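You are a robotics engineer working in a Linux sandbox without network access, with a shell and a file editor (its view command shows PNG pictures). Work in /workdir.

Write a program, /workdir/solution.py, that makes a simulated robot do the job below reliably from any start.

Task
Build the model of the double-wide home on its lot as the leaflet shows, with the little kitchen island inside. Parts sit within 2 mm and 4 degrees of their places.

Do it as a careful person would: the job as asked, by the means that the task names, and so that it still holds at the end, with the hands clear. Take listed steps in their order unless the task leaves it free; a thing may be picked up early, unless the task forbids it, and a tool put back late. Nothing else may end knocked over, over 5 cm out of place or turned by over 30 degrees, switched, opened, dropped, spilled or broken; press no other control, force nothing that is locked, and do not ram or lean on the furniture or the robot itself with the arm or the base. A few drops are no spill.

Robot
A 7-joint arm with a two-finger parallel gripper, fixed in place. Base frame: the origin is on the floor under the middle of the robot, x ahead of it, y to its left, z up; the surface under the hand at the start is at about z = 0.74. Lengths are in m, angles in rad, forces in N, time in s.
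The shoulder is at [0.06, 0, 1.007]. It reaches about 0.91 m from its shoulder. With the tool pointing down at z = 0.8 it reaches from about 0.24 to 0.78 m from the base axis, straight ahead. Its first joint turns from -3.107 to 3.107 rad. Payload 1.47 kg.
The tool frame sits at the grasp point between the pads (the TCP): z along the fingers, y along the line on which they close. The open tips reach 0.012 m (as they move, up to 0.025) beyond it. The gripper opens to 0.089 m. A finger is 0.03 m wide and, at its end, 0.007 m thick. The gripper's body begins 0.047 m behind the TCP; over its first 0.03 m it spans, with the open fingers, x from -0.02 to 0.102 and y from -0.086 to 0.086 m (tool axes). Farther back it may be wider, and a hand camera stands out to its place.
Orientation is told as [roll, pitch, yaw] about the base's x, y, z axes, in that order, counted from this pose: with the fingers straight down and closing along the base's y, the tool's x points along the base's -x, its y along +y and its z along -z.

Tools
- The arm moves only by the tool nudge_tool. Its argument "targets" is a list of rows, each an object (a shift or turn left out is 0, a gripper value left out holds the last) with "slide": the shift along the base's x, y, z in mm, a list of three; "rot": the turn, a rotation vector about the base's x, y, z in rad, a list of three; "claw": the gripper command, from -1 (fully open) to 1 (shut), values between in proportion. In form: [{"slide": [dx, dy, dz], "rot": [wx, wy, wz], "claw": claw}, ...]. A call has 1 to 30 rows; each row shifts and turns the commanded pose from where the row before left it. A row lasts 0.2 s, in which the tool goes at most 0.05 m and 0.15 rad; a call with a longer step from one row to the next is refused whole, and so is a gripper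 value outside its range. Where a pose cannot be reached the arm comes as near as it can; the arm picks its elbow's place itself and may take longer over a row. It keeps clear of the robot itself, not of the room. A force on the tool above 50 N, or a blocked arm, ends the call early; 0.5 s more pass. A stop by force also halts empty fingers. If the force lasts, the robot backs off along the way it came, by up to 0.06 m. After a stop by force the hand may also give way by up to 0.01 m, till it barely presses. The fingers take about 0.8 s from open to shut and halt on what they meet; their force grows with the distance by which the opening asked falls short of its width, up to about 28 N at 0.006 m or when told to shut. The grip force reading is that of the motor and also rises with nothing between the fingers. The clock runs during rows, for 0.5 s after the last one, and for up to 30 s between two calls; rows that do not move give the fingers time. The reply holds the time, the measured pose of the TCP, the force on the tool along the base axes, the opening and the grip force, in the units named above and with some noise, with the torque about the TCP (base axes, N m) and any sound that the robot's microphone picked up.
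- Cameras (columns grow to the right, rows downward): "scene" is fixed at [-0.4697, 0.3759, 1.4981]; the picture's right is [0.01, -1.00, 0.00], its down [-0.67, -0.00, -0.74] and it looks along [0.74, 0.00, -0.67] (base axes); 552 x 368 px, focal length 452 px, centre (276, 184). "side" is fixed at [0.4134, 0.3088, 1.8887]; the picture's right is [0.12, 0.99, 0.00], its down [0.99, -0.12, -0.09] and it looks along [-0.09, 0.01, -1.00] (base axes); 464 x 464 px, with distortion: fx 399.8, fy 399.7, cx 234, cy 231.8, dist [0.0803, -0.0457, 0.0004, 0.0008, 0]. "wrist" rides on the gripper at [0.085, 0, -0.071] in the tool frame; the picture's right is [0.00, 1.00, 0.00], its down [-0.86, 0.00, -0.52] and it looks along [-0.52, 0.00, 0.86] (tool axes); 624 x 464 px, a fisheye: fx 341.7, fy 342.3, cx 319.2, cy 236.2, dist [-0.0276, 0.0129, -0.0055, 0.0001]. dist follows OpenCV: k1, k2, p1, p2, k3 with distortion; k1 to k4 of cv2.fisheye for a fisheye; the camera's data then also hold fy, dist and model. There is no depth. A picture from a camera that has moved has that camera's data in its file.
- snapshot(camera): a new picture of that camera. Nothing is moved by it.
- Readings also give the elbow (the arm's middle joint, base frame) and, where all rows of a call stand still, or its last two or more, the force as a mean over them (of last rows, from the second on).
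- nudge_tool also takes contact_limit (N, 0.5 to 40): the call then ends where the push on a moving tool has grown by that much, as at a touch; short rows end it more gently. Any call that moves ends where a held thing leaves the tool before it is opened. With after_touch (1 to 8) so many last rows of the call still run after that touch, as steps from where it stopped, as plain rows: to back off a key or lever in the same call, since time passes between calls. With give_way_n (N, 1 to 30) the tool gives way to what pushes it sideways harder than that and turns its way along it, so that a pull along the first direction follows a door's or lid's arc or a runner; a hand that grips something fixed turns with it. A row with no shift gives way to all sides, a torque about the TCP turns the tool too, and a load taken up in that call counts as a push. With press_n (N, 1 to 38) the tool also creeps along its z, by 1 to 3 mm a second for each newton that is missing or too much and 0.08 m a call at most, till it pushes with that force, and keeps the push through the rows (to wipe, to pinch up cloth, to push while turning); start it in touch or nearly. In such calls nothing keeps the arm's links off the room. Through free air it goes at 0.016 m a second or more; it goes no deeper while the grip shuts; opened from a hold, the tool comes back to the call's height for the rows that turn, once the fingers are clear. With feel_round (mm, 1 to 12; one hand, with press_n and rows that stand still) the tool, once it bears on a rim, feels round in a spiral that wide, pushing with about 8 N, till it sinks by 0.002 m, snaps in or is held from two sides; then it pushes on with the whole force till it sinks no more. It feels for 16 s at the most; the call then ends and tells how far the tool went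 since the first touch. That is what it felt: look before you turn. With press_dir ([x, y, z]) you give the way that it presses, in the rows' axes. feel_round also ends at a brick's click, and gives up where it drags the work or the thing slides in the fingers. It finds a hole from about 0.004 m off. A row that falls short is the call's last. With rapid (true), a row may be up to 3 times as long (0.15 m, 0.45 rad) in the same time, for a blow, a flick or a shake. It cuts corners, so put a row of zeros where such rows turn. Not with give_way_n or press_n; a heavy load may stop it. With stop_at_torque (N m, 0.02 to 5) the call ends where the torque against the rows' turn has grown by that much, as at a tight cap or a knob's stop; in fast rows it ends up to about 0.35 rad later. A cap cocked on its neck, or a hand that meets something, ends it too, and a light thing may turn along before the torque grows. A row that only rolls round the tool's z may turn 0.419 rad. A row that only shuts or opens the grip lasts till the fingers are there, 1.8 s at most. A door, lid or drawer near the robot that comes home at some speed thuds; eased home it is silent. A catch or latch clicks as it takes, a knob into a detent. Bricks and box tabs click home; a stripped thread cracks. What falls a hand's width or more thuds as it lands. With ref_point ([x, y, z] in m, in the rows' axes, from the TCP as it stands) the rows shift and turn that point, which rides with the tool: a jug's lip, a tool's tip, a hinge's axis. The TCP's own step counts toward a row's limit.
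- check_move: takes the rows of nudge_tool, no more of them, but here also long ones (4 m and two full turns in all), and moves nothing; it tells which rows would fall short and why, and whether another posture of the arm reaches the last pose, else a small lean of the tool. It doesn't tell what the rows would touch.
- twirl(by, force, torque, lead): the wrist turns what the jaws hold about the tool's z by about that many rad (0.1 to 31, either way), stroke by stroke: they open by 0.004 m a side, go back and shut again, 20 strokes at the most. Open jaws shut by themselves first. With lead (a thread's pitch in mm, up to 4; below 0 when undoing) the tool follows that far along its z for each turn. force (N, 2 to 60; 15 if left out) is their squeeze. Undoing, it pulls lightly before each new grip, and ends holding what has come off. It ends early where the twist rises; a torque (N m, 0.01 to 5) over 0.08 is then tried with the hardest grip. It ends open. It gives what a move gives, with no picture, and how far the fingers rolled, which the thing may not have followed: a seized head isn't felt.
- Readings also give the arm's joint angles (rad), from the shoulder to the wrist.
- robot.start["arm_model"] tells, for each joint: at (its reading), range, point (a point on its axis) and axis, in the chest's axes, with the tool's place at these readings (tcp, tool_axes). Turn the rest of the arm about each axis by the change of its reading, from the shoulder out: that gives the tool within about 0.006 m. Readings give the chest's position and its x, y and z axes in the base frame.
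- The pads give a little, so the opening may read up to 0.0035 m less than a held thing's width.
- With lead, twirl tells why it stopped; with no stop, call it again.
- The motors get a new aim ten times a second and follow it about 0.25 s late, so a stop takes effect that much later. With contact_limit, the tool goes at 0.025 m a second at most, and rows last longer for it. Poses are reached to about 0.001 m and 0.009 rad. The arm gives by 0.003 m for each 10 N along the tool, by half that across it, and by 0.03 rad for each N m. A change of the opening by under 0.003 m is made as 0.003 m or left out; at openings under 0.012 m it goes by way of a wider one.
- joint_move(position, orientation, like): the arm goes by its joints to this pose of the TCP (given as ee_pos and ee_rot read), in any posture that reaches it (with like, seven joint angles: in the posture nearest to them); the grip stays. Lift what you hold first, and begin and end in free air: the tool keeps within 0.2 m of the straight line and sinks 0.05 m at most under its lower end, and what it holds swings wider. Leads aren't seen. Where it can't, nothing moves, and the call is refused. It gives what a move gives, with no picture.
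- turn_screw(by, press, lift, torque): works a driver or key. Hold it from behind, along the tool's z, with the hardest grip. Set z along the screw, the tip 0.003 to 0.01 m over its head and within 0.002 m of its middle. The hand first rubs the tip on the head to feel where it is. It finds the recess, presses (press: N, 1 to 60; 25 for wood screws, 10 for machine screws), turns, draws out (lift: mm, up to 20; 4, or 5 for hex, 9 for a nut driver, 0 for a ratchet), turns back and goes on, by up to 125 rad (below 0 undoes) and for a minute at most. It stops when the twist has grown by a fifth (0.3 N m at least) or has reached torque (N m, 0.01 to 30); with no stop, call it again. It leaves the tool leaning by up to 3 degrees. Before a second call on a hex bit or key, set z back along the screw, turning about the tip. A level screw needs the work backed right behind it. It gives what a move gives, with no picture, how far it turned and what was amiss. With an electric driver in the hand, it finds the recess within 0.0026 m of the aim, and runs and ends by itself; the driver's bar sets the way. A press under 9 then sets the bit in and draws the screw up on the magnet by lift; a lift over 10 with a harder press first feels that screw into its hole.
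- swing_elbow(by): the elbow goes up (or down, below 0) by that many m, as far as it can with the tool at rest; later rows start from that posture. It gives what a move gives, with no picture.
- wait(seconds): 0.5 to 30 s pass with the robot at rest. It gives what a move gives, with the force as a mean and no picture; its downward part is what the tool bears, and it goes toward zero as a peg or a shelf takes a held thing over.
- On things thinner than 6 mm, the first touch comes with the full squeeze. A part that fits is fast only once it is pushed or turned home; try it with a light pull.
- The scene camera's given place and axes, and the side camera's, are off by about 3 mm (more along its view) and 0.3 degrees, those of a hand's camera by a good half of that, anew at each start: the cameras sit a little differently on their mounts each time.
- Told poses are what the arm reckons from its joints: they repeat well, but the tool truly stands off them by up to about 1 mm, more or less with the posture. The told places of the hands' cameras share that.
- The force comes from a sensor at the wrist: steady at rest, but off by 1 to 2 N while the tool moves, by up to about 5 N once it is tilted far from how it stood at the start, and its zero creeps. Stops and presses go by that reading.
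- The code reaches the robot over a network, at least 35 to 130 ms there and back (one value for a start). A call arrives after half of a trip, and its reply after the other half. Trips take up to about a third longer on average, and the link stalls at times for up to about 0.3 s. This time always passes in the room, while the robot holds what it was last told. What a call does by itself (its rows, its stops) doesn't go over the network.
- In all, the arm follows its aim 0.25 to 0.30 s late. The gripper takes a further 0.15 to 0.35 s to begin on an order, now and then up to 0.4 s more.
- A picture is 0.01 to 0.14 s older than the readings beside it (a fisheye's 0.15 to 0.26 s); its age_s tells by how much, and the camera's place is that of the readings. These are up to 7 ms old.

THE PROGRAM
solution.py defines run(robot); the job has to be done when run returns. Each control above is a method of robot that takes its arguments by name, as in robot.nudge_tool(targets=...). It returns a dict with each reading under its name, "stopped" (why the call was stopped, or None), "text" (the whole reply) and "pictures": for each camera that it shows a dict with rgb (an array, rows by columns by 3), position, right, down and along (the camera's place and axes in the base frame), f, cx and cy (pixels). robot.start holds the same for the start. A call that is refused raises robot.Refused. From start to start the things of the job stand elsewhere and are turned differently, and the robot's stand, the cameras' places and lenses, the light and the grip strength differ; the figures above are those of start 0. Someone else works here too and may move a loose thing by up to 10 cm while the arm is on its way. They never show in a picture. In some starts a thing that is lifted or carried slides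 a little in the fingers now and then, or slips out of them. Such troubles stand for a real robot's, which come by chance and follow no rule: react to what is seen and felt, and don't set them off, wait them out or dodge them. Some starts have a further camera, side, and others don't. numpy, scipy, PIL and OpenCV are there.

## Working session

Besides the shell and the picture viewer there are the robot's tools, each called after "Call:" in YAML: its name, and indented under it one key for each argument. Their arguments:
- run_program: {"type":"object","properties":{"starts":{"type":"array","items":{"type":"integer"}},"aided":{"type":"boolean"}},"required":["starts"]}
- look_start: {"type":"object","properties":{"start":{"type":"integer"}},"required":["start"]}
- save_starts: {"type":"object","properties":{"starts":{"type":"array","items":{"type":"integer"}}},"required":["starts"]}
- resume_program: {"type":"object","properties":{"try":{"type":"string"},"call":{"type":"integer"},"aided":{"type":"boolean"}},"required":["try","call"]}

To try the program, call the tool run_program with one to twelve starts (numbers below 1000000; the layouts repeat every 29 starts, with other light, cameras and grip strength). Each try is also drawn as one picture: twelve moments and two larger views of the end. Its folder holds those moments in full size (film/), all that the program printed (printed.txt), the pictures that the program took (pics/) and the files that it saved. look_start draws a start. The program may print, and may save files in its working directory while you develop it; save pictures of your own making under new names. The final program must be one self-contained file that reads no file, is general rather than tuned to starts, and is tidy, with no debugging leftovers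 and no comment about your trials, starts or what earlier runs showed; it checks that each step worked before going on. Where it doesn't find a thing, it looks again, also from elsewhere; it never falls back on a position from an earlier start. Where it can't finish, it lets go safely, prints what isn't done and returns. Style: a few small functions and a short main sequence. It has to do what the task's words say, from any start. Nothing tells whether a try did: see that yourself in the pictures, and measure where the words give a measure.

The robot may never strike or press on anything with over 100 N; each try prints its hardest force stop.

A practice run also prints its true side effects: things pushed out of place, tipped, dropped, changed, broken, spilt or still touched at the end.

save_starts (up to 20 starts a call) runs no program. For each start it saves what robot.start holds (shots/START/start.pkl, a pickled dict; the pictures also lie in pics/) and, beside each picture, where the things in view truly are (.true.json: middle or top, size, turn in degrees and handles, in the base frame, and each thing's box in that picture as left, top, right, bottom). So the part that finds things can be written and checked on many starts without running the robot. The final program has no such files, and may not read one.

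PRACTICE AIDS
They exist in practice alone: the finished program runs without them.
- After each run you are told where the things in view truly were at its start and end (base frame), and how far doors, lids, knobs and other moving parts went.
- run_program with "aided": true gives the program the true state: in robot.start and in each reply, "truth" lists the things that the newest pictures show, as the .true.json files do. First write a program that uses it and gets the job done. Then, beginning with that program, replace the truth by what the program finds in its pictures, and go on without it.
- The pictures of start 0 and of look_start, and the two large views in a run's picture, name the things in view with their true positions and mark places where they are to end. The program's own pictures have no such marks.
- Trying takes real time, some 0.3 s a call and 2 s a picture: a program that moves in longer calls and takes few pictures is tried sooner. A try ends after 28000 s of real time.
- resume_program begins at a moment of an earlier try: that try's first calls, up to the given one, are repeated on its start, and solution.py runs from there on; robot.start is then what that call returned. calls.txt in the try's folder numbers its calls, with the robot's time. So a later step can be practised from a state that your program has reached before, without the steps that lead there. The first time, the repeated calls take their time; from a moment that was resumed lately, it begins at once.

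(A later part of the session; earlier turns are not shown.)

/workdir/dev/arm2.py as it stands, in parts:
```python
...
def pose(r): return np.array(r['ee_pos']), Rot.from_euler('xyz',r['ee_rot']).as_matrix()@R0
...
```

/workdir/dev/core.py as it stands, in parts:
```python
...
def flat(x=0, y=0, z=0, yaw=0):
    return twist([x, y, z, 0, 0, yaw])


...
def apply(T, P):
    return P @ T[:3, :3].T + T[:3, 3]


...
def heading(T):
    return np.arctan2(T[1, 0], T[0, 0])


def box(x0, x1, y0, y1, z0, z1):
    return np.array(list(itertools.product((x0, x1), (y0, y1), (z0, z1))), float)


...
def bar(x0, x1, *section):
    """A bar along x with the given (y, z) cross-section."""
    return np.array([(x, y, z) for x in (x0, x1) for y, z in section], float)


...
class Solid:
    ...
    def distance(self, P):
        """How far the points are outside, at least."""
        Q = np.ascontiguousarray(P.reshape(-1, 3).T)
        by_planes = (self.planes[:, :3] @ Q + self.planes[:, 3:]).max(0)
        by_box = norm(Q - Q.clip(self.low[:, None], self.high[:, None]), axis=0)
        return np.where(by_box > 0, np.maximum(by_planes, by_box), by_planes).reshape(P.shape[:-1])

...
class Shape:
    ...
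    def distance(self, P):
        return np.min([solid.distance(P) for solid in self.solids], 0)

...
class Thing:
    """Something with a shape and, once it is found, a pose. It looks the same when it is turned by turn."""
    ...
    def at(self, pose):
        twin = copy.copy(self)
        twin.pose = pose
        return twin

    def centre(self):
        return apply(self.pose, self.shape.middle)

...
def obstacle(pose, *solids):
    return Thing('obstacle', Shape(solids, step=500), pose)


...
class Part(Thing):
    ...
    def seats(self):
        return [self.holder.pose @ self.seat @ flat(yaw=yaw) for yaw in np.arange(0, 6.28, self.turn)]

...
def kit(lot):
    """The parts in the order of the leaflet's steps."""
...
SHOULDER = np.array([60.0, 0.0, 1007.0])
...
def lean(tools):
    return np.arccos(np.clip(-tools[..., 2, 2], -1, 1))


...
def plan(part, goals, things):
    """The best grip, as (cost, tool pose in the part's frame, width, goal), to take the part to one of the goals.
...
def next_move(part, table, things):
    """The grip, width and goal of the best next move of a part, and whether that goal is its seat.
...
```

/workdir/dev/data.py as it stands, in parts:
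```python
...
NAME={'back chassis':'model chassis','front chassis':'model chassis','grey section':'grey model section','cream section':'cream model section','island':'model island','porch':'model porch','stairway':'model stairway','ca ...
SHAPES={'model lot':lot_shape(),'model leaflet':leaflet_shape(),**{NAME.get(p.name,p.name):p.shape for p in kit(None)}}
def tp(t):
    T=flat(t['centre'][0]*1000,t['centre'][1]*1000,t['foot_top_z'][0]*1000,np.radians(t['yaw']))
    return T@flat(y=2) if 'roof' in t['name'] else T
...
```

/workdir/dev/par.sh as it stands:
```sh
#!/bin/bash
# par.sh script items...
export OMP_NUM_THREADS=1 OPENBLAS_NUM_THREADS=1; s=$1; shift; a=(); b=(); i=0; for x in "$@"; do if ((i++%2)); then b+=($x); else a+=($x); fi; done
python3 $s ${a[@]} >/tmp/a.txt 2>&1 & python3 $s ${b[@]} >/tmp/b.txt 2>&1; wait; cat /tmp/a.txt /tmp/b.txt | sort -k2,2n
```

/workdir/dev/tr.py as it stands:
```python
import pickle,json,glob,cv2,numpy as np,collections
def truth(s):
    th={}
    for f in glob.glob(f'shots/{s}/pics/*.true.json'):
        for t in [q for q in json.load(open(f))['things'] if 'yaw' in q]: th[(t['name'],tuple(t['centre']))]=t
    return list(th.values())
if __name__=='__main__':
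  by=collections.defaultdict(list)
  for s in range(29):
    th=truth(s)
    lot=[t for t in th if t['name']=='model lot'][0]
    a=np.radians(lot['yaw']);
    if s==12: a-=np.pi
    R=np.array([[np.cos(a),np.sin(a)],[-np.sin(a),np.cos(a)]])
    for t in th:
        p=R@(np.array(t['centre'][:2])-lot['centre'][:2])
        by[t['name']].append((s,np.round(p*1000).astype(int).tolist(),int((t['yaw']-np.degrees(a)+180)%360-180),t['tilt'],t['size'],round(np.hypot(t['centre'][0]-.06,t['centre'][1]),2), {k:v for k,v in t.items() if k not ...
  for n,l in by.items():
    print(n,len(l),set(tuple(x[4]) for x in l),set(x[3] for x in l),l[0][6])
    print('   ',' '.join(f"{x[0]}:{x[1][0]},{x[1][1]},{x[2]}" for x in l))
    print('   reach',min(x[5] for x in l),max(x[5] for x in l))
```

```bash
cd /workdir/dev; sed -i "s#f'shots/#f'/workdir/shots/#" tr.py; ./par.sh t16.py $(seq 0 28) | sort -n | cut -c1-200
```

```text
0 6s back c:3.1F front :1.7B grey s:2.7F cream :0.9B island:NONE(r757) chimne:2.3F cooler:2.1B+10 ridge :2.4R porch:2.2B stairw:2.9B canopy:5.8F-30 sign:1.0R tree:0.2L
1 8s back c:1.9F front :1.7B grey s:1.3F cream :0.8F island:2.2B chimne:1.2F cooler:2.3B+10 ridge :1.7R porch:2.2F stairw:3.4F canopy:1.2B sign:2.1F+10 tree:1.2F
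2 5s back c:2.2F front :1.6B grey s:1.5B cream :0.9B island:2.3B chimne:1.6F cooler:1.9B ridge :2.0R porch:4.6B+10 stairw:2.9B canopy:0.8B sign:0.8R tree:0.2B
3 6s back c:3.2F front :1.6B grey s:2.8F cream :0.8B island:3.2B+10 chimne:2.3F cooler:2.1B+10 ridge :1.8L porch:2.2B stairw:NONE(r660) canopy:NONE(r637) sign:0.8L tree:0.2F
4 6s back c:3.2F front :1.7B grey s:2.1B+10 cream :0.8B island:NONE(r806) chimne:2.2B+10 cooler:1.7B ridge :1.9R porch:2.1B+10 stairw:2.9B canopy:NONE(r611) sign:0.7B tree:0.2B
5 6s back c:2.8F front :1.6B grey s:2.6B+10 cream :0.7B island:3.4B-10 chimne:2.2F cooler:2.1B ridge :1.9R porch:2.2B stairw:4.3B+10 canopy:NONE(r593) sign:0.7L tree:0.6R
6 5s back c:2.3F front :1.8B grey s:2.1F cream :0.8B island:2.2B chimne:2.3B+10 cooler:1.5B ridge :1.8R porch:2.1B stairw:6.3B+10 canopy:2.9B-20 sign:1.1B tree:0.2B
7 6s back c:1.9F front :1.6B grey s:1.4F cream :0.7B island:2.2F chimne:1.3F cooler:1.6B ridge :1.7R porch:3.5B stairw:4.9F+10 canopy:1.2B sign:1.9F+10 tree:0.4B
8 8s back c:3.0F front :1.7B grey s:2.4B+10 cream :0.8B island:NONE(r698) chimne:2.0B+10 cooler:1.7B ridge :1.8L porch:2.2B+10 stairw:7.1F+20 canopy:0.9B sign:0.7L tree:2.2F+20
9 5s back c:2.4F front :1.6B grey s:1.7F cream :0.8B island:3.3F-10 chimne:2.4F-10 cooler:1.6B ridge :1.8L porch:2.3B+10 stairw:3.1B canopy:0.9B sign:0.8L tree:1.3B-10
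10 5s back c:2.6F front :1.7B grey s:1.9F cream :0.8B island:2.3B chimne:2.3B+10 cooler:1.5B ridge :1.7R porch:2.0F stairw:3.1B canopy:3.9F-20 sign:1.0B tree:1.0B
11 6s back c:3.9F front :1.9B grey s:2.6F cream :0.9B island:2.2B chimne:2.2F cooler:1.7B ridge :1.8L porch:2.1B stairw:NONE(r736) canopy:1.8B sign:3.5R+10 tree:1.1B+10
12 6s back c:1.6F front :1.7F grey s:1.6F cream :1.1F island:5.1F-20 chimne:1.0F cooler:1.5F ridge :1.7R porch:NONE(r689) stairw:4.7F+10 canopy:4.2F-10 sign:0.7R tree:0.2B
13 5s back c:2.3F front :2.3B grey s:1.7F cream :0.8B island:2.3B chimne:2.1B+10 cooler:1.5B ridge :1.7R porch:NONE(r595) stairw:3.1B canopy:2.0B-10 sign:0.9B tree:0.2B
14 5s back c:2.6F front :2.3B grey s:1.3B cream :0.7B island:2.2B chimne:1.5B cooler:1.5B ridge :1.7L porch:2.3B stairw:3.2B canopy:0.9B sign:1.1R tree:0.2R
15 6s back c:2.7F front :1.6B grey s:1.9B cream :0.7B island:2.5B chimne:1.8B cooler:2.2B+10 ridge :1.9L porch:4.7B+30 stairw:2.9B canopy:0.9B sign:0.7B tree:1.2F-10
16 5s back c:2.2F front :2.3B grey s:1.5F cream :1.0B island:2.2B chimne:1.2F cooler:1.5B ridge :1.8L porch:1.9F stairw:3.1F canopy:2.9B-20 sign:0.7B tree:1.4F-10
17 5s back c:3.2B+10 front :1.6B grey s:1.9B+10 cream :0.8B island:5.0B-20 chimne:2.0B cooler:2.0B ridge :1.7L porch:2.1B+10 stairw:NONE(r636) canopy:0.8B sign:1.3L tree:0.2F
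18 7s back c:1.8F front :2.2B grey s:1.2B cream :0.8B island:NONE(r780) chimne:1.8F cooler:1.5B ridge :1.8L porch:NONE(r714) stairw:5.7B+10 canopy:1.5F sign:0.8F tree:0.2B
19 6s back c:3.0F front :2.9B grey s:1.9F cream :0.8B island:2.2B chimne:1.7F cooler:1.8B ridge :1.7R porch:2.9B stairw:5.0B canopy:1.4B sign:3.4L-20 tree:1.2B
20 7s back c:2.7F front :1.7B grey s:2.0B+10 cream :0.8B island:2.3B chimne:2.0B+10 cooler:1.5B ridge :1.7L porch:3.8F stairw:3.3B canopy:1.8B-10 sign:1.2B tree:0.2B
21 6s back c:2.9F front :1.6B grey s:2.2B+10 cream :0.8B island:2.8B chimne:2.1B+10 cooler:2.1B+10 ridge :3.2R+10 porch:2.1B stairw:NONE(r622) canopy:1.3B sign:1.8R+10 tree:0.2B
22 6s back c:2.8F front :1.9B grey s:2.5F cream :1.1B island:NONE(r718) chimne:2.2F cooler:1.8B ridge :1.9L porch:7.0B+40 stairw:3.0B canopy:1.1B sign:0.8L tree:0.2R
23 6s back c:1.7F front :1.7F grey s:1.1F cream :0.9F island:2.3B chimne:1.0F cooler:1.7B ridge :1.7L porch:2.3F stairw:NONE(r517) canopy:1.3F sign:2.1F+10 tree:1.5B-10
24 7s back c:3.1F front :1.7B grey s:2.2B+10 cream :1.0B island:NONE(r740) chimne:2.0B+10 cooler:2.0B ridge :2.0L porch:2.2B+10 stairw:4.4B+10 canopy:0.8B sign:0.7L tree:1.1B+10
25 5s back c:2.5F front :2.0B grey s:1.8F cream :0.8B island:2.2B chimne:2.0B+10 cooler:2.0F ridge :1.7L porch:5.5B+10 stairw:3.2B canopy:1.9B-10 sign:1.1R tree:0.2B
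26 6s back c:3.0F front :1.7B grey s:2.6B+10 cream :1.0B island:5.1B+20 chimne:2.1B+10 cooler:1.7B ridge :2.0R porch:2.4B+10 stairw:NONE(r762) canopy:NONE(r627) sign:0.7R tree:0.2B
27 7s back c:2.6F front :1.7B grey s:2.1F cream :0.8B island:NONE(r762) chimne:1.9F cooler:1.6B ridge :1.7R porch:2.0B+10 stairw:NONE(r782) canopy:NONE(r693) sign:1.8R+10 tree:0.2B
28 6s back c:1.9F front :1.8B grey s:1.2F cream :0.8B island:NONE(r757) chimne:1.3F cooler:1.5B ridge :1.8L porch:NONE(r663) stairw:5.1F+10 canopy:0.8B sign:0.8B tree:0.2R
```

```bash
cd /workdir/dev; cat > p2.py <<'EOF'
from data import *
from tr import truth
import core
def layout(s):
    T=[t for t in truth(s) if t['name'] in SHAPES]; by=lambda n:[tp(t) for t in T if t['name']==n]
    lot=Thing('lot',SHAPES['model lot'],by('model lot')[0]); L=by('model leaflet')
    if not L: print(s,'no leaflet'); L=[lot.pose@flat(0,195)]
    L=L[0]; fixed=[obstacle(L,bar(-210,210,(-47,0),(47,0),(3,300),(8,300)),box(-2000,2000,112,500,0,1000),box(-2000,2000,96,500,0,68))]
    parts=kit(lot)
    for p in parts:
        c=by(NAME.get(p.name,p.name)); p.pose=c[-1 if p.name=='front chassis' else 0] if c else p.seats()[0]
    return lot,L,fixed,parts
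if __name__=='__main__':
  for s in map(int,sys.argv[1:]):
    lot,L,fixed,parts=layout(s); table=L@flat(x=(inv(L)@lot.pose)[0,3])
    for p in parts:
        oth=[u for u in parts if u is not p]; th=[lot]+fixed+oth
        if p.name in('island','porch','stairway','canopy','sign','tree'):
            c=plan(p,p.seats(),th)[0]
            if c>5:
                a=plan(p,[p.pose],th); b=plan(p,[p.pose],[lot]+fixed)[0]; d=plan(p,[p.pose],[lot]+oth)[0]
                X=inv(L)@p.pose; near=min((u for u in oth),key=lambda u:u.shape.distance(apply(inv(u.pose),p.centre())))
                line='x %d %s c%.1f at(%.0f,%.0f,%.0f) r%.0f pick %.1f nop %.1f nof %.1f near %s %.0f'%(s,p.name,c,X[0,3],X[1,3],np.degrees(heading(X)),norm(p.pose[:2,3]-SHOULDER[:2]),a[0],b,d,near.name,near.shape.distance(apply(inv(near.pose),p.centre())))
                for step in range(4):
                    try: g,w,goal,seat=next_move(p,table,th)
                    except Failed: line+=' NONE'; break
                    line+=' w%.0f l%.0f/%.0f>'%(w,np.degrees(lean(p.pose@g)),np.degrees(lean(goal@g)))+('seat' if seat else '(%.1f %.1f %.1f)'%tuple(goal[2,:3].round(1)+0)); p.pose=goal
                    if seat: break
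                print(line,flush=True)
        p.pose=p.seats()[0]
EOF
./par.sh p2.py $(seq 0 28)
```

```text
0 no leaflet
5 no leaflet
6 no leaflet
x 0 canopy c5.8 at(220,-24,-88) r619 pick 5.3 nop 5.2 nof 0.2 near sign 56 w55 l30/30>(0.0 0.0 1.0) w55 l0/0>seat
x 0 island cinf at(-480,-8,-57) r757 pick 2.5 nop 2.5 nof 2.5 near stairway 55 w13 l10/10>(0.0 0.0 1.0) w36 l0/0>seat
x 3 canopy cinf at(259,9,4) r637 pick 2.2 nop 2.2 nof 0.2 near sign 58 w31 l20/20>(0.0 0.0 1.0) w55 l0/0>seat
x 3 stairway cinf at(-265,-7,1) r660 pick inf nop inf nof 1.9 near grey section 221 NONE
x 4 canopy cinf at(271,7,-2) r611 pick 1.6 nop 1.6 nof 0.2 near sign 56 w31 l10/10>(0.0 0.0 1.0) w55 l0/0>seat
x 4 island cinf at(-440,21,-128) r806 pick 5.4 nop 5.4 nof 5.4 near stairway 94 w36 l30/30>(0.0 0.0 1.0) w36 l0/0>seat
x 5 canopy cinf at(220,-42,124) r593 pick 4.0 nop 4.0 nof 0.2 near tree 83 w31 l20/20>(0.0 0.0 1.0) w55 l0/0>seat
x 6 stairway c6.3 at(-480,13,-1) r739 pick 3.2 nop 3.2 nof 3.2 near chimney roof 397 w30 l10/10>(0.0 0.0 1.0) w30 l0/0>seat
x 8 island cinf at(-271,46,-135) r698 pick 4.2 nop 4.2 nof 1.6 near porch 65 w13 l10/10>(0.0 0.0 1.0) w36 l0/0>seat
x 8 stairway c7.1 at(-427,-16,-65) r727 pick 4.6 nop 4.6 nof 4.6 near chimney roof 398 w30 l20/20>(0.0 0.0 1.0) w30 l0/0>seat
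x 11 stairway cinf at(-414,-12,133) r736 pick inf nop inf nof inf near chimney roof 351 NONE
x 12 island c5.1 at(-432,-80,148) r730 pick 2.5 nop 2.5 nof 2.5 near stairway 98 w13 l10/10>(0.0 0.0 1.0) w36 l0/0>seat
x 12 porch cinf at(-269,-5,30) r689 pick 2.1 nop 2.1 nof 1.1 near stairway 68 w40 l10/10>(0.0 0.0 1.0) w58 l10/10>seat
x 13 porch cinf at(-255,-19,0) r595 pick 3.2 nop 3.2 nof 1.0 near stairway 66 w40 l20/20>(0.0 0.0 1.0) w58 l0/0>seat
x 17 stairway cinf at(-246,-40,153) r636 pick 4.7 nop 4.7 nof 1.9 near grey section 216 w30 l20/20>(0.0 0.0 1.0) w30 l0/0>seat
x 18 island cinf at(-409,-2,-26) r780 pick 3.7 nop 3.7 nof 3.7 near stairway 48 w13 l20/20>(0.0 0.0 1.0) w36 l0/0>seat
x 18 porch cinf at(-302,10,80) r714 pick 2.1 nop 2.1 nof 1.1 near stairway 128 w40 l10/10>(0.0 0.0 1.0) w58 l0/0>seat
x 18 stairway c5.7 at(-427,-66,50) r753 pick 3.2 nop 3.2 nof 3.2 near chimney roof 400 w30 l10/10>(0.0 0.0 1.0) w30 l0/0>seat
x 19 stairway c5.0 at(-400,24,47) r651 pick 2.1 nop 2.1 nof 2.0 near chimney roof 369 w30 l0/0>seat
x 21 stairway cinf at(-254,-16,131) r622 pick 4.2 nop 4.2 nof 2.0 near grey section 204 w30 l10/10>(0.0 0.0 1.0) w30 l0/0>seat
x 22 island cinf at(-260,35,177) r718 pick inf nop inf nof 2.6 near porch 30 NONE
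x 22 porch c7.0 at(-271,-15,-1) r681 pick 2.7 nop 2.7 nof 1.1 near stairway 46 w40 l10/10>(0.0 0.0 1.0) w58 l0/0>seat
x 23 stairway cinf at(-268,3,-177) r517 pick inf nop inf nof 2.0 near grey section 223 NONE
x 24 island cinf at(-358,44,-78) r740 pick 2.5 nop 2.5 nof 2.5 near stairway 48 w13 l10/10>(0.0 0.0 1.0) w36 l0/0>seat
x 25 porch c5.5 at(-259,-30,-4) r559 pick 3.0 nop 3.0 nof 1.0 near stairway 177 w40 l10/10>(0.0 0.0 1.0) w58 l0/0>seat
x 26 canopy cinf at(275,15,7) r627 pick 1.3 nop 1.3 nof 0.2 near tree 59 w31 l10/10>(0.0 0.0 1.0) w55 l0/0>seat
x 26 island c5.1 at(-335,34,-145) r764 pick 4.1 nop 4.1 nof 4.1 near porch 47 w36 l20/20>(0.0 0.0 1.0) w36 l0/0>seat
x 26 stairway cinf at(-389,-10,-19) r762 pick 6.2 nop 6.2 nof 6.2 near chimney roof 374 w30 l30/30>(0.0 0.0 1.0) w30 l0/0>seat
x 27 canopy cinf at(262,8,100) r693 pick 6.6 nop 6.6 nof 0.2 near tree 52 w31 l40/40>(0.0 0.0 1.0) w55 l0/0>seat
x 27 island cinf at(-402,-22,-88) r762 pick 3.8 nop 3.8 nof 3.8 near stairway 34 w13 l20/20>(0.0 0.0 1.0) w36 l0/0>seat
x 27 stairway cinf at(-453,-35,170) r782 pick 5.8 nop 5.8 nof 5.8 near chimney roof 380 w30 l30/30>(0.0 0.0 1.0) w30 l0/0>seat
x 28 island cinf at(-417,-9,-17) r757 pick 3.8 nop 3.8 nof 3.8 near stairway 54 w13 l20/20>(0.0 0.0 1.0) w36 l0/0>seat
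x 28 porch cinf at(-262,7,-9) r663 pick 6.1 nop 6.1 nof 1.1 near stairway 75 w40 l10/10>(0.0 0.0 1.0) w58 l0/0>seat
x 28 stairway c5.1 at(-351,-7,-96) r711 pick 1.9 nop 1.9 nof 1.9 near grey section 308 w30 l0/0>(0.0 0.0 1.0) w30 l0/0>seat
```

```bash
cd /workdir; ls; wc -l src/*.py; ls dev; cat src/00_head.py src/10_geometry.py src/20_kit.py
```

```text
dev
pics
runs
shots
solution.py
src
start0
view
   27 src/00_head.py
  209 src/10_geometry.py
  158 src/20_kit.py
  169 src/30_vision.py
  215 src/35_find.py
  216 src/40_arm.py
  159 src/50_plan.py
  213 src/60_site.py
  212 src/70_job.py
 1578 total
R.pkl
X29.pkl
X30.pkl
X36.pkl
X41.pkl
X43.pkl
X50.pkl
X55.pkl
__pycache__
arm.py
arm2.py
build.py
cam.py
chaos_tail.py
core.py
core_old.py
data.py
ed.py
f1.py
f2.py
f3.py
fit2.py
fitdim.py
g1.py
g2.py
g3.py
h1.py
h2.py
h3.py
h4.py
h5.py
h6.py
h7.py
he11.npy
kin.py
leaf.py
lk.py
models.py
moved.py
ov.py
p1.py
p2.py
par.sh
q.py
rect.py
s_fine.py
s_survey.py
s_under.py
show.py
src_v1
t1.py
t10.py
t11.py
t12.py
t13.py
t14.py
t15.py
t16.py
t17.py
t18.py
t19.py
t2.py
t20.py
t21.py
t22.py
t23.py
t24.py
t25.py
t26.py
t27.py
t28.py
t3.py
t4.py
t5.py
t6.py
t7.py
t8.py
t9.py
tr.py
tv.sh
v.py
vis.py
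w_chaos.py
w_log.py
w_tmp.py
x_feel.py
zoom.py
"""Builds the model of the double-wide home on its lot, in the order of the leaflet.

Every part is known by its shape and is found and measured by its edges in the wrist camera's
pictures. Lengths are in mm, and poses are 4x4 matrices in the base frame unless said otherwise.
"""
import contextlib
import copy
import heapq
import itertools

import cv2
import numpy as np
from numpy.linalg import inv, norm
from scipy.optimize import least_squares
from scipy.spatial import ConvexHull
from scipy.spatial.transform import Rotation

TABLE = 740.0
RANDOM = np.random.default_rng(0)


class Failed(Exception):
    """A step did not work out."""


class Slipped(Failed):
    """The held part has left the fingers."""
# ---------------------------------------------------------------- geometry

def frame(p=(0, 0, 0), R=np.eye(3)):
    T = np.eye(4)
    T[:3, :3], T[:3, 3] = R, p
    return T


def twist(v):
    """The pose given by a shift and a rotation vector."""
    return frame(v[:3], Rotation.from_rotvec(v[3:]).as_matrix())


def twists(v):
    T = np.tile(np.eye(4), (len(v), 1, 1))
    T[:, :3, 3], T[:, :3, :3] = v[:, :3], Rotation.from_rotvec(v[:, 3:]).as_matrix()
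    return T


def untwist(T):
    return np.r_[T[:3, 3], Rotation.from_matrix(T[:3, :3]).as_rotvec()]


def flat(x=0, y=0, z=0, yaw=0):
    return twist([x, y, z, 0, 0, yaw])


def pitched(angle):
    return twist([0, 0, 0, 0, angle, 0])


def apply(T, P):
    return P @ T[:3, :3].T + T[:3, 3]


def unit(v):
    return v / (norm(v, axis=-1, keepdims=True) + 1e-12)


def heading(T):
    return np.arctan2(T[1, 0], T[0, 0])


def box(x0, x1, y0, y1, z0, z1):
    return np.array(list(itertools.product((x0, x1), (y0, y1), (z0, z1))), float)


def block(x, y, z0, z1):
    return box(-x, x, -y, y, z0, z1)


def bar(x0, x1, *section):
    """A bar along x with the given (y, z) cross-section."""
    return np.array([(x, y, z) for x in (x0, x1) for y, z in section], float)


def ring(x, y, z, r, n=20):
    a = np.arange(n) * 2 * np.pi / n
    return np.stack([x + r * np.cos(a), y + r * np.sin(a), np.full(n, z)], 1)


def lathe(x, y, *profile):
    """An upright round body with the given (z, radius) profile."""
    return np.vstack([ring(x, y, z, r) for z, r in profile])


def outline(z, *corners):
    return np.array([(x, y, z) for x, y in corners], float)


def stripe(x0, x1, y, z):
    return np.linspace((x0, y, z), (x1, y, z), 7)


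class Solid:
    """The convex body round some corners."""

    def __init__(self, corners):
        hull = ConvexHull(corners)
        faces = hull.equations
        self.planes = faces[np.unique(faces.round(4) + 0.0, axis=0, return_index=True)[1]]
        self.low, self.high, self.middle = corners.min(0), corners.max(0), corners.mean(0)
        self.radius, self.volume = norm(corners - self.middle, axis=1).max(), hull.volume
        self.edges = [(corners[tri[k - 1]], corners[tri[k - 2]], faces[f, :3], faces[beside[k], :3])
                      for f, (tri, beside) in enumerate(zip(hull.simplices, hull.neighbors)) for k in range(3)
                      if beside[k] > f and faces[f, :3] @ faces[beside[k], :3] < 0.9995]

    def distance(self, P):
        """How far the points are outside, at least."""
        Q = np.ascontiguousarray(P.reshape(-1, 3).T)
        by_planes = (self.planes[:, :3] @ Q + self.planes[:, 3:]).max(0)
        by_box = norm(Q - Q.clip(self.low[:, None], self.high[:, None]), axis=0)
        return np.where(by_box > 0, np.maximum(by_planes, by_box), by_planes).reshape(P.shape[:-1])

    def hides(self, P, eye, shrink):
        """Which of the lines from the points to the eye pass through the body."""
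        hidden = norm(np.cross(unit(P - eye), self.middle - eye), axis=1) < self.radius - shrink
        start = P[hidden] @ self.planes[:, :3].T + self.planes[:, 3] + shrink
        rate = (eye - P[hidden]) @ self.planes[:, :3].T + 1e-9
        cross = -start / rate
        hidden[hidden] = np.where(rate < 0, cross, 0).max(1, initial=0) < np.where(rate > 0, cross, 1).min(1, initial=1)
        return hidden


class Shape:
    """Convex solids with outlines drawn on them, and sample points at every step along all edges.

    The coat is a tint and the heights at which it begins and ends. Each mark is a tint and spots that have it.
    A sighting of the shape counts from the score sure on.
    """

    def __init__(self, solids, outlines=(), coat=(), marks=(), step=2.0, sure=0.35):
        self.solids, self.step, self.sure = [Solid(corners) for corners in solids], step, sure
        self.corners = np.vstack(solids)
        self.low, self.high = self.corners.min(0), self.corners.max(0)
        self.middle = np.average([solid.middle for solid in self.solids], 0, [solid.volume for solid in self.solids])
        edges = [edge for solid in self.solids for edge in solid.edges]
        for line in outlines:
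            normal = unit(np.cross(line, np.roll(line, -1, 0)).sum(0))
            edges += [(p, q, normal, normal) for p, q in zip(line, np.roll(line, -1, 0))]
        rows, run = [], 0.0
        for p, q, a, b in edges:
            n, run = divmod(run + norm(q - p) / step, 1)
            rows += [(p + (q - p) * (k + 0.5) / n, unit(q - p), a, b) for k in range(int(n))]
        P, D, a, b = np.moveaxis(np.array(rows), 1, 0)
        cos = (a * b).sum(1, keepdims=True)
        sides = unit(a - cos * b) - b / 2, unit(b - cos * a) - a / 2, unit(a + b)
        filled = sum(self.distance(P + 0.2 * side) < 0 for side in sides)
        real = (cos[:, 0] > 0.9999) | (filled == 0) | (filled == 2)
        self.points, self.along, self.faces = P[real], D[real], np.stack([a, b])[:, real]
        self.round = ((cos > 0.9) & (cos < 0.9999))[real, 0]
        self.hollow = (filled == 2)[real] & ~self.round
        self.paint = [(coat[0], self.skin(coat[1:])), *marks] if coat else marks

    def skin(self, heights):
        """Spots on the faces, away from the edges, from the first height to the second, from the third to the fourth..."""
        P = RANDOM.uniform(self.low - 0.5, self.high + 0.5, (40000, 3))
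        P = P[(np.searchsorted(heights, P[:, 2]) % 2 == 1) & (abs(self.distance(P) - 0.15) < 0.15)][:1000]
        return P[norm(P[:, None] - self.points, axis=2).min(1) > 1.2][:300]

    def distance(self, P):
        return np.min([solid.distance(P) for solid in self.solids], 0)

    def hides(self, P, eye, shrink=0.15):
        return np.any([solid.hides(P, eye, shrink) for solid in self.solids], 0)

    def seen_from(self, eye):
        """Which edge points show from there. Round surfaces show only their outline."""
        a, b = (unit(eye - self.points) * self.faces).sum(-1)
        seen = np.where(self.round, a * b < 0, (np.maximum(a, b) > 0.05) | self.hollow)
        seen[seen] = ~self.hides(self.points[seen], eye)
        return seen


class Thing:
    """Something with a shape and, once it is found, a pose. It looks the same when it is turned by turn."""

    def __init__(self, name, shape, pose=None, turn=2 * np.pi):
        self.name, self.shape, self.pose, self.turn = name, shape, pose, turn

    def at(self, pose):
        twin = copy.copy(self)
        twin.pose = pose
        return twin

    def centre(self):
        return apply(self.pose, self.shape.middle)

    def angle(self, a, b):
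        """By about how much two poses of it are turned against each other."""
        return min(norm((a @ flat(yaw=yaw) - b)[:3, :3]) for yaw in np.arange(0, 6.28, self.turn)) / 2 ** 0.5

    def rests(self):
        """The different poses in which it can rest at the origin of a level top, upright first."""
        corners, middle = self.shape.corners, self.shape.middle
        hull = Solid(corners).planes
        heights = -hull @ np.r_[middle, 1]
        stable = ((middle + heights[:, None] * hull[:, :3]) @ hull[:, :3].T + hull[:, 3] > -0.001).sum(1) == 1
        rests, turns = [np.eye(4)], [flat(yaw=yaw) for yaw in np.arange(0, 6.28, self.turn)]
        for height, down in sorted(zip(heights[stable], hull[stable, :3].tolist())):
            R = Rotation.align_vectors([[0, 0, -1], [1, 0, 0]], [down, [1, 0.1, 0]], [1e6, 1])[0].as_matrix()
            rest = frame([0, 0, height], R) @ frame(-middle)
            as_upright = np.allclose(np.sort(apply(rest, corners)[:, 2]), np.sort(corners[:, 2]), atol=0.01)
            if not as_upright and all((other @ turn)[2, :3] @ down > -0.96 for other in rests for turn in turns):
                rests.append(rest)
        return rests


def obstacle(pose, *solids):
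    return Thing('obstacle', Shape(solids, step=500), pose)


def clearance(centres, radii, things, enough=15.0):
    """How far each set of balls keeps from the things, up to enough."""
    Q = np.ascontiguousarray(centres.reshape(-1, 3).T)
    radii = np.broadcast_to(radii, centres.shape[:-1]).ravel()
    gap = np.full(len(radii), enough)
    for thing in things:
        back = inv(thing.pose)
        P = back[:3, :3] @ Q + back[:3, 3:]
        near = np.maximum(thing.shape.low[:, None] - P, P - thing.shape.high[:, None]).max(0) < radii + gap
        if near.any():
            gap[near] = np.minimum(gap[near], thing.shape.distance(P[:, near].T) - radii[near])
    return gap.reshape(centres.shape[:-1]).min(-1)


def intrusion(thing, others):
    """How deep a thing would stand in the others."""
    return -clearance(apply(thing.pose, np.vstack([thing.shape.points, *(solid.middle for solid in thing.shape.solids)])), 0, others)
# ---------------------------------------------------------------- the kit
# A part's frame has its origin in the middle of its underside and x along its length.
# A tint is the logarithm of red / green, blue / green and brightness, against the lot's concrete, and how loosely that holds.

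CONCRETE, GRASS, BLACK, SLATE = (0, 0, 0, 1), (-0.3, -0.45, -0.35, 1), (0, 0.06, -1.2, 1.2), (-0.02, 0.09, -0.6, 1)
GREY, CREAM, SAND, BRICK = (-0.03, 0.03, 0, 1), (0.02, -0.07, -0.1, 1), (0.05, -0.14, 0.3, 1), (0.62, -0.11, -0.5, 1)
PINE, TEAL, LEAF = (-0.29, -0.07, -0.8, 1), (-0.19, 0.06, -0.45, 1.1), (-0.55, -0.6, -0.95, 1)
RED, OAK, TAUPE, MAROON = (0.8, 0.03, -0.6, 1.3), (0.16, -0.18, -0.15, 1.3), (0.1, -0.06, -0.15, 1.5), (0.5, -0.14, -1.4, 1.5)


def peg(x, y, z0, z1, r):
    return lathe(x, y, (z0, r), (z1 - 0.45 * r, r), (z1, 0.55 * r))


def lot_shape():
    pegs = [peg(x, y, 11, 30, 2.9) for x in (-70, 70) for y in (12.25, 67.5)] + [peg(-106, -65.6, 11, 19.5, 2.9)]
    pegs += [peg(x + side * apart, y, 11, 19.2, 2.0) for side in (-1, 1)
             for x, apart, y in ((30, 12, -36.6), (30, 9, -64.1), (-45.3, 13, -85.75))]
    concrete = outline(11.75, (103.2, 97.8), (-103.2, 97.8), (-103.2, -19), (-1.85, -19), (-1.85, -59.7), (14, -59.7),
                       (14, -106.7), (46, -106.7), (46, -59.7), (61.85, -59.7), (61.85, -19), (103.2, -19))
    driveway = outline(11.75, (111, -106.7), (141, -106.7), (141, 59), (111, 59))
    lawn = outline(11.3, *itertools.product((-135, -105, -75, -45, -15, 75, 100), (-35, -98)))
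    return Shape([block(144.3, 106.7, 0, 11.2)] + pegs, [concrete, driveway], marks=[(GRASS, lawn)], step=3, sure=0.34)


def leaflet_shape():
    def on_board(*spots):
        return np.array([(x, 0.1673 * z - 47.2, z) for x, z in spots])
    paper = on_board(*itertools.product((-205, 50, 190), range(10, 100, 20)))
    board = bar(-210, 210, (-47, 0), (-46, 0), (3.2, 300), (4.2, 300))
    return Shape([board], [on_board((78, 14), (170, 14), (170, 81), (78, 81))], marks=[(CONCRETE, paper)], step=5, sure=0.42)


def chassis_shape():
    rails = [box(-98, 98, 18 * side, 23 * side, 0, 12) for side in (-1, 1)]
    bars = [box(x0, x1, -18, 18, 0, 12) for x0, x1 in ((-98, -94), (-78, -62), (-6, 6), (62, 78), (94, 98))]
    return Shape(rails + bars, [ring(x, 0, 12, 3.35) for x in (-70, 70)], (BLACK, -1))


def section_shape(tint, doorway, fittings):
    """The doorway, from one x to another, is in the marriage wall at +y."""
    walls = [box(-100, 100, -27.4, -24.4, 5, 40), box(-100, doorway[0], 24.4, 27.4, 5, 40),
             box(doorway[1], 100, 24.4, 27.4, 5, 40)]
    walls += [box(x0, x1, -24.4, 24.4, 5, top) for x0, x1, top in ((-100, -97, 40), (-2, 2, 33), (97, 100, 40))]
    return Shape([block(100, 27.4, 0, 5)] + walls + fittings, [ring(x, 0, 5, 3.35) for x in (-70, 70)], (tint, 6))


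def roof_shape(tint, x, y, top, outlines=()):
    """The high edge is at +y, and the cooler or chimney measures 2x by 2y."""
    plug = np.vstack([block(96.5, 24, 3.3, 6), block(94.3, 21.8, 0, 0)])
    slope = bar(-101, 101, (-31, 6), (-31, 9.8), (21.5, 22.8), (21.5, 6))
    gables = [bar(101 * side, 104 * side, (-31, 6), (-31, 9.8), (27.5, 24.2), (27.5, 6)) for side in (-1, 1)]
    solids = [plug, slope, box(-101, 101, 21.5, 27.5, 6, 8), box(-x, x, -6 - y, y - 6, 12, top)] + gables
    return Shape(solids, outlines, (SLATE, -1, 24), [(tint, outline(top, *itertools.product((-5.3, 5.3), (-11, -6, -1))))])


def ridge_shape():
    keel = bar(-100.3, 100.3, (-5.6, 14.3), (5.6, 14.3), (-5.6, 3), (5.6, 3), (-3.4, 0), (3.4, 0))
    cap = bar(-100.3, 100.3, (-9, 14.3), (9, 14.3), (-9, 22), (9, 22), (-3, 24.4), (3, 24.4))
    return Shape([keel, cap], coat=(PINE, -1))


def island_shape():
    solids = [block(16.95, 5.95, 0, 11.5), block(17.95, 6.45, 11.5, 13)]
    return Shape(solids, coat=(MAROON, -1, 11), marks=[(TAUPE, stripe(-14, 14, 0, 13))], step=1)


def stairway_shape():
    steps = [box(-15, 15, y0, y1, 0, top) for y0, y1, top in ((0.1, 11.9, 12), (-5.9, 0.1, 8), (-11.9, -5.9, 4))]
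    holes = [ring(x, 5.1, 12, 2.5) for x in (-9, 9)] + [ring(x, 5.1, 0, 2.5)[::-1] for x in (-9, 9)]
    return Shape(steps, holes, (GREY, -1), step=1.5)


def porch_shape():
    holes = [(x, y) for x in (-24, 24) for y in (-12, 12)] + [(-12, 0), (12, 0)]
    return Shape([block(28.9, 19.95, 0, 16)], [ring(x, y, 16, 2.4) for x, y in holes], (OAK, -1), step=1.5)


def canopy_shape():
    posts = [lathe(x, y, (0, 1.25), (1, 2.1), (47.5, 2.1)) for x in (-24, 24) for y in (-12, 12)]
    return Shape([block(27.7, 15.25, 47.5, 56)] + posts, coat=(TEAL, 48), step=1.5, sure=0.3)


def sign_shape():
    label = np.array([(-20.2, -2.8, 10.3), (20.2, -2.8, 10.3), (20.2, -2.8, 27.4), (-20.2, -2.8, 27.4)])
    solids = [block(21, 7, 0, 8.5), block(21, 2.8, 8.5, 36)]
    return Shape(solids, [label, label * [-1, -1, 1]], (RED, -1, 10, 28), step=1.5)


def tree_shape():
    crown = lathe(0, 0, (23.4, 16), (26, 18.5), (49, 18.5), (65, 12.8), (71, 7.5), (77.6, 0.7))
    solids = [lathe(0, 0, (0, 16), (9.7, 15.1)), lathe(0, 0, (9.7, 4.5), (23.4, 4.5)), crown]
    return Shape(solids, coat=(LEAF, 24), sure=0.2)


class Part(Thing):
    """A part of the kit, which has its seat (x, y, z, yaw) on its holder and sinks into it by depth.

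    Each hold is a place between the pads, the line on which they close and the width there. The spare holds
    are for a part that has tumbled. The part comes down aside in the lot's y and is aimed from the height hover.
    """

    def __init__(self, name, shape, holder, seat, depth, holds, spare, aside=0.0, turn=2 * np.pi, hover=None):
        super().__init__(name, shape, None, turn)
        self.holder, self.seat, self.depth, self.hover, self.aside = holder, flat(*seat), depth, hover or depth + 10, aside
        self.holds, self.shunned = [(*hold, 0.0) for hold in holds] + [(*hold, 2.5) for hold in spare], []
        self.small = shape.high[0] < 25

    def seats(self):
        return [self.holder.pose @ self.seat @ flat(yaw=yaw) for yaw in np.arange(0, 6.28, self.turn)]

    def seated(self):
        """Whether it is in its seat, on a holder that is in its own."""
        if self.pose is None or self.holder.pose is None or isinstance(self.holder, Part) and not self.holder.seated():
            return False
        return min(self.offset(seat) for seat in self.seats()) < 2.6

    def offset(self, pose):
        """How far its corners, or the ends of its axis if it is round, are from where they would be in this pose."""
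        return norm(apply(self.pose - pose, self.shape.corners * (1 if self.turn > 1 else [0, 0, 1])), axis=1).max()


def kit(lot):
    """The parts in the order of the leaflet's steps."""
    half, (X, Y, Z), chassis = np.pi, np.eye(3), chassis_shape()
    by_crossbar = [((0, 0, 8), X, 12)], [((0, 0, 6), Y, 46), ((0, 18, 6), Z, 12), ((0, -18, 6), Z, 12)]
    by_partition = [((0, 0, 27), X, 4)], [((0, 0, 20), Y, 54.8), ((0, 18, 20), Z, 40), ((0, -18, 20), Z, 40)]
    by_eaves = (0, -1.75, 9), Y, 58.5
    grey = Part('grey section', section_shape(GREY, (12, 75), [box(4, 60, -24.4, -15.4, 5, 17.1)]),
                lot, (0, 67.5, 24, half), 6, *by_partition)
    cream = Part('cream section', section_shape(CREAM, (-75, -12), [peg(x, 0, 5, 10, 1.8) for x in (-50, -30)]),
                 lot, (0, 12.25, 24), 6, *by_partition, -4)
    flue = outline(36, (-4, -10), (4, -10), (4, -2), (-4, -2))
    porch = Part('porch', porch_shape(), lot, (30, -36.6, 12), 7.2,
                 [((0, 0, 9), X, 57.8), ((0, 0, 9), Y, 40)], [((0, 0, 8), Z, 16)], -6, half)
    return [
        Part('back chassis', chassis, lot, (0, 67.5, 12), 18, *by_crossbar, turn=half),
        Part('front chassis', chassis, lot, (0, 12.25, 12), 18, *by_crossbar, turn=half),
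        grey,
        cream,
        Part('island', island_shape(), cream, (-40, 0, 5), 5,
             [((0, 0, 8), X, 35.9), ((0, 0, 8), Y, 12.9)], [((0, 0, 6.5), Z, 13)], turn=half, hover=40),
        Part('chimney roof', roof_shape(BRICK, 7, 7, 36, [flue]), grey, (0, 0, 34), 6,
             [((0, -6, 29), X, 14)], [by_eaves, ((0, -6, 18), Z, 36)]),
        Part('cooler roof', roof_shape(SAND, 9, 8, 31), cream, (0, 0, 34), 6,
             [((0, -6, 27), X, 18)], [by_eaves, ((0, -6, 15.5), Z, 31)], -4),
        Part('ridge cap', ridge_shape(), lot, (0, 39.9, 66.3), 14,
             [((x, 0, 20), Y, 18) for x in (-22, 22)], [((x, 0, 12.2), Z, 24.4) for x in (-22, 22)], turn=half),
        porch,
        Part('stairway', stairway_shape(), lot, (30, -69.2, 12), 7.2,
             [((0, 2, 7), X, 30), ((0, 0, 4), Y, 23.8)], [((0, 5, 6), Z, 12)], -4),
        Part('canopy', canopy_shape(), porch, (0, 0, 0), 16,
             [((0, 0, 52), X, 55.4), ((0, 0, 52), Y, 30.6)], [((0, 0, 51.75), Z, 8.5)], -4, half),
        Part('sign', sign_shape(), lot, (-45.3, -85.75, 12), 7.2,
             [((0, 0, 24), X, 42), ((0, 0, 28), Y, 5.6)], [((0, 0, 6), X, 42), ((0, 0, 18), Z, 36)], turn=half),
        Part('tree', tree_shape(), lot, (-106, -65.6, 12), 7.5,
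             [((0, 0, 38), axis, 36.4) for axis in ring(0, 0, 0, 1, 12)[:6]], [], turn=half / 6),
    ]
```

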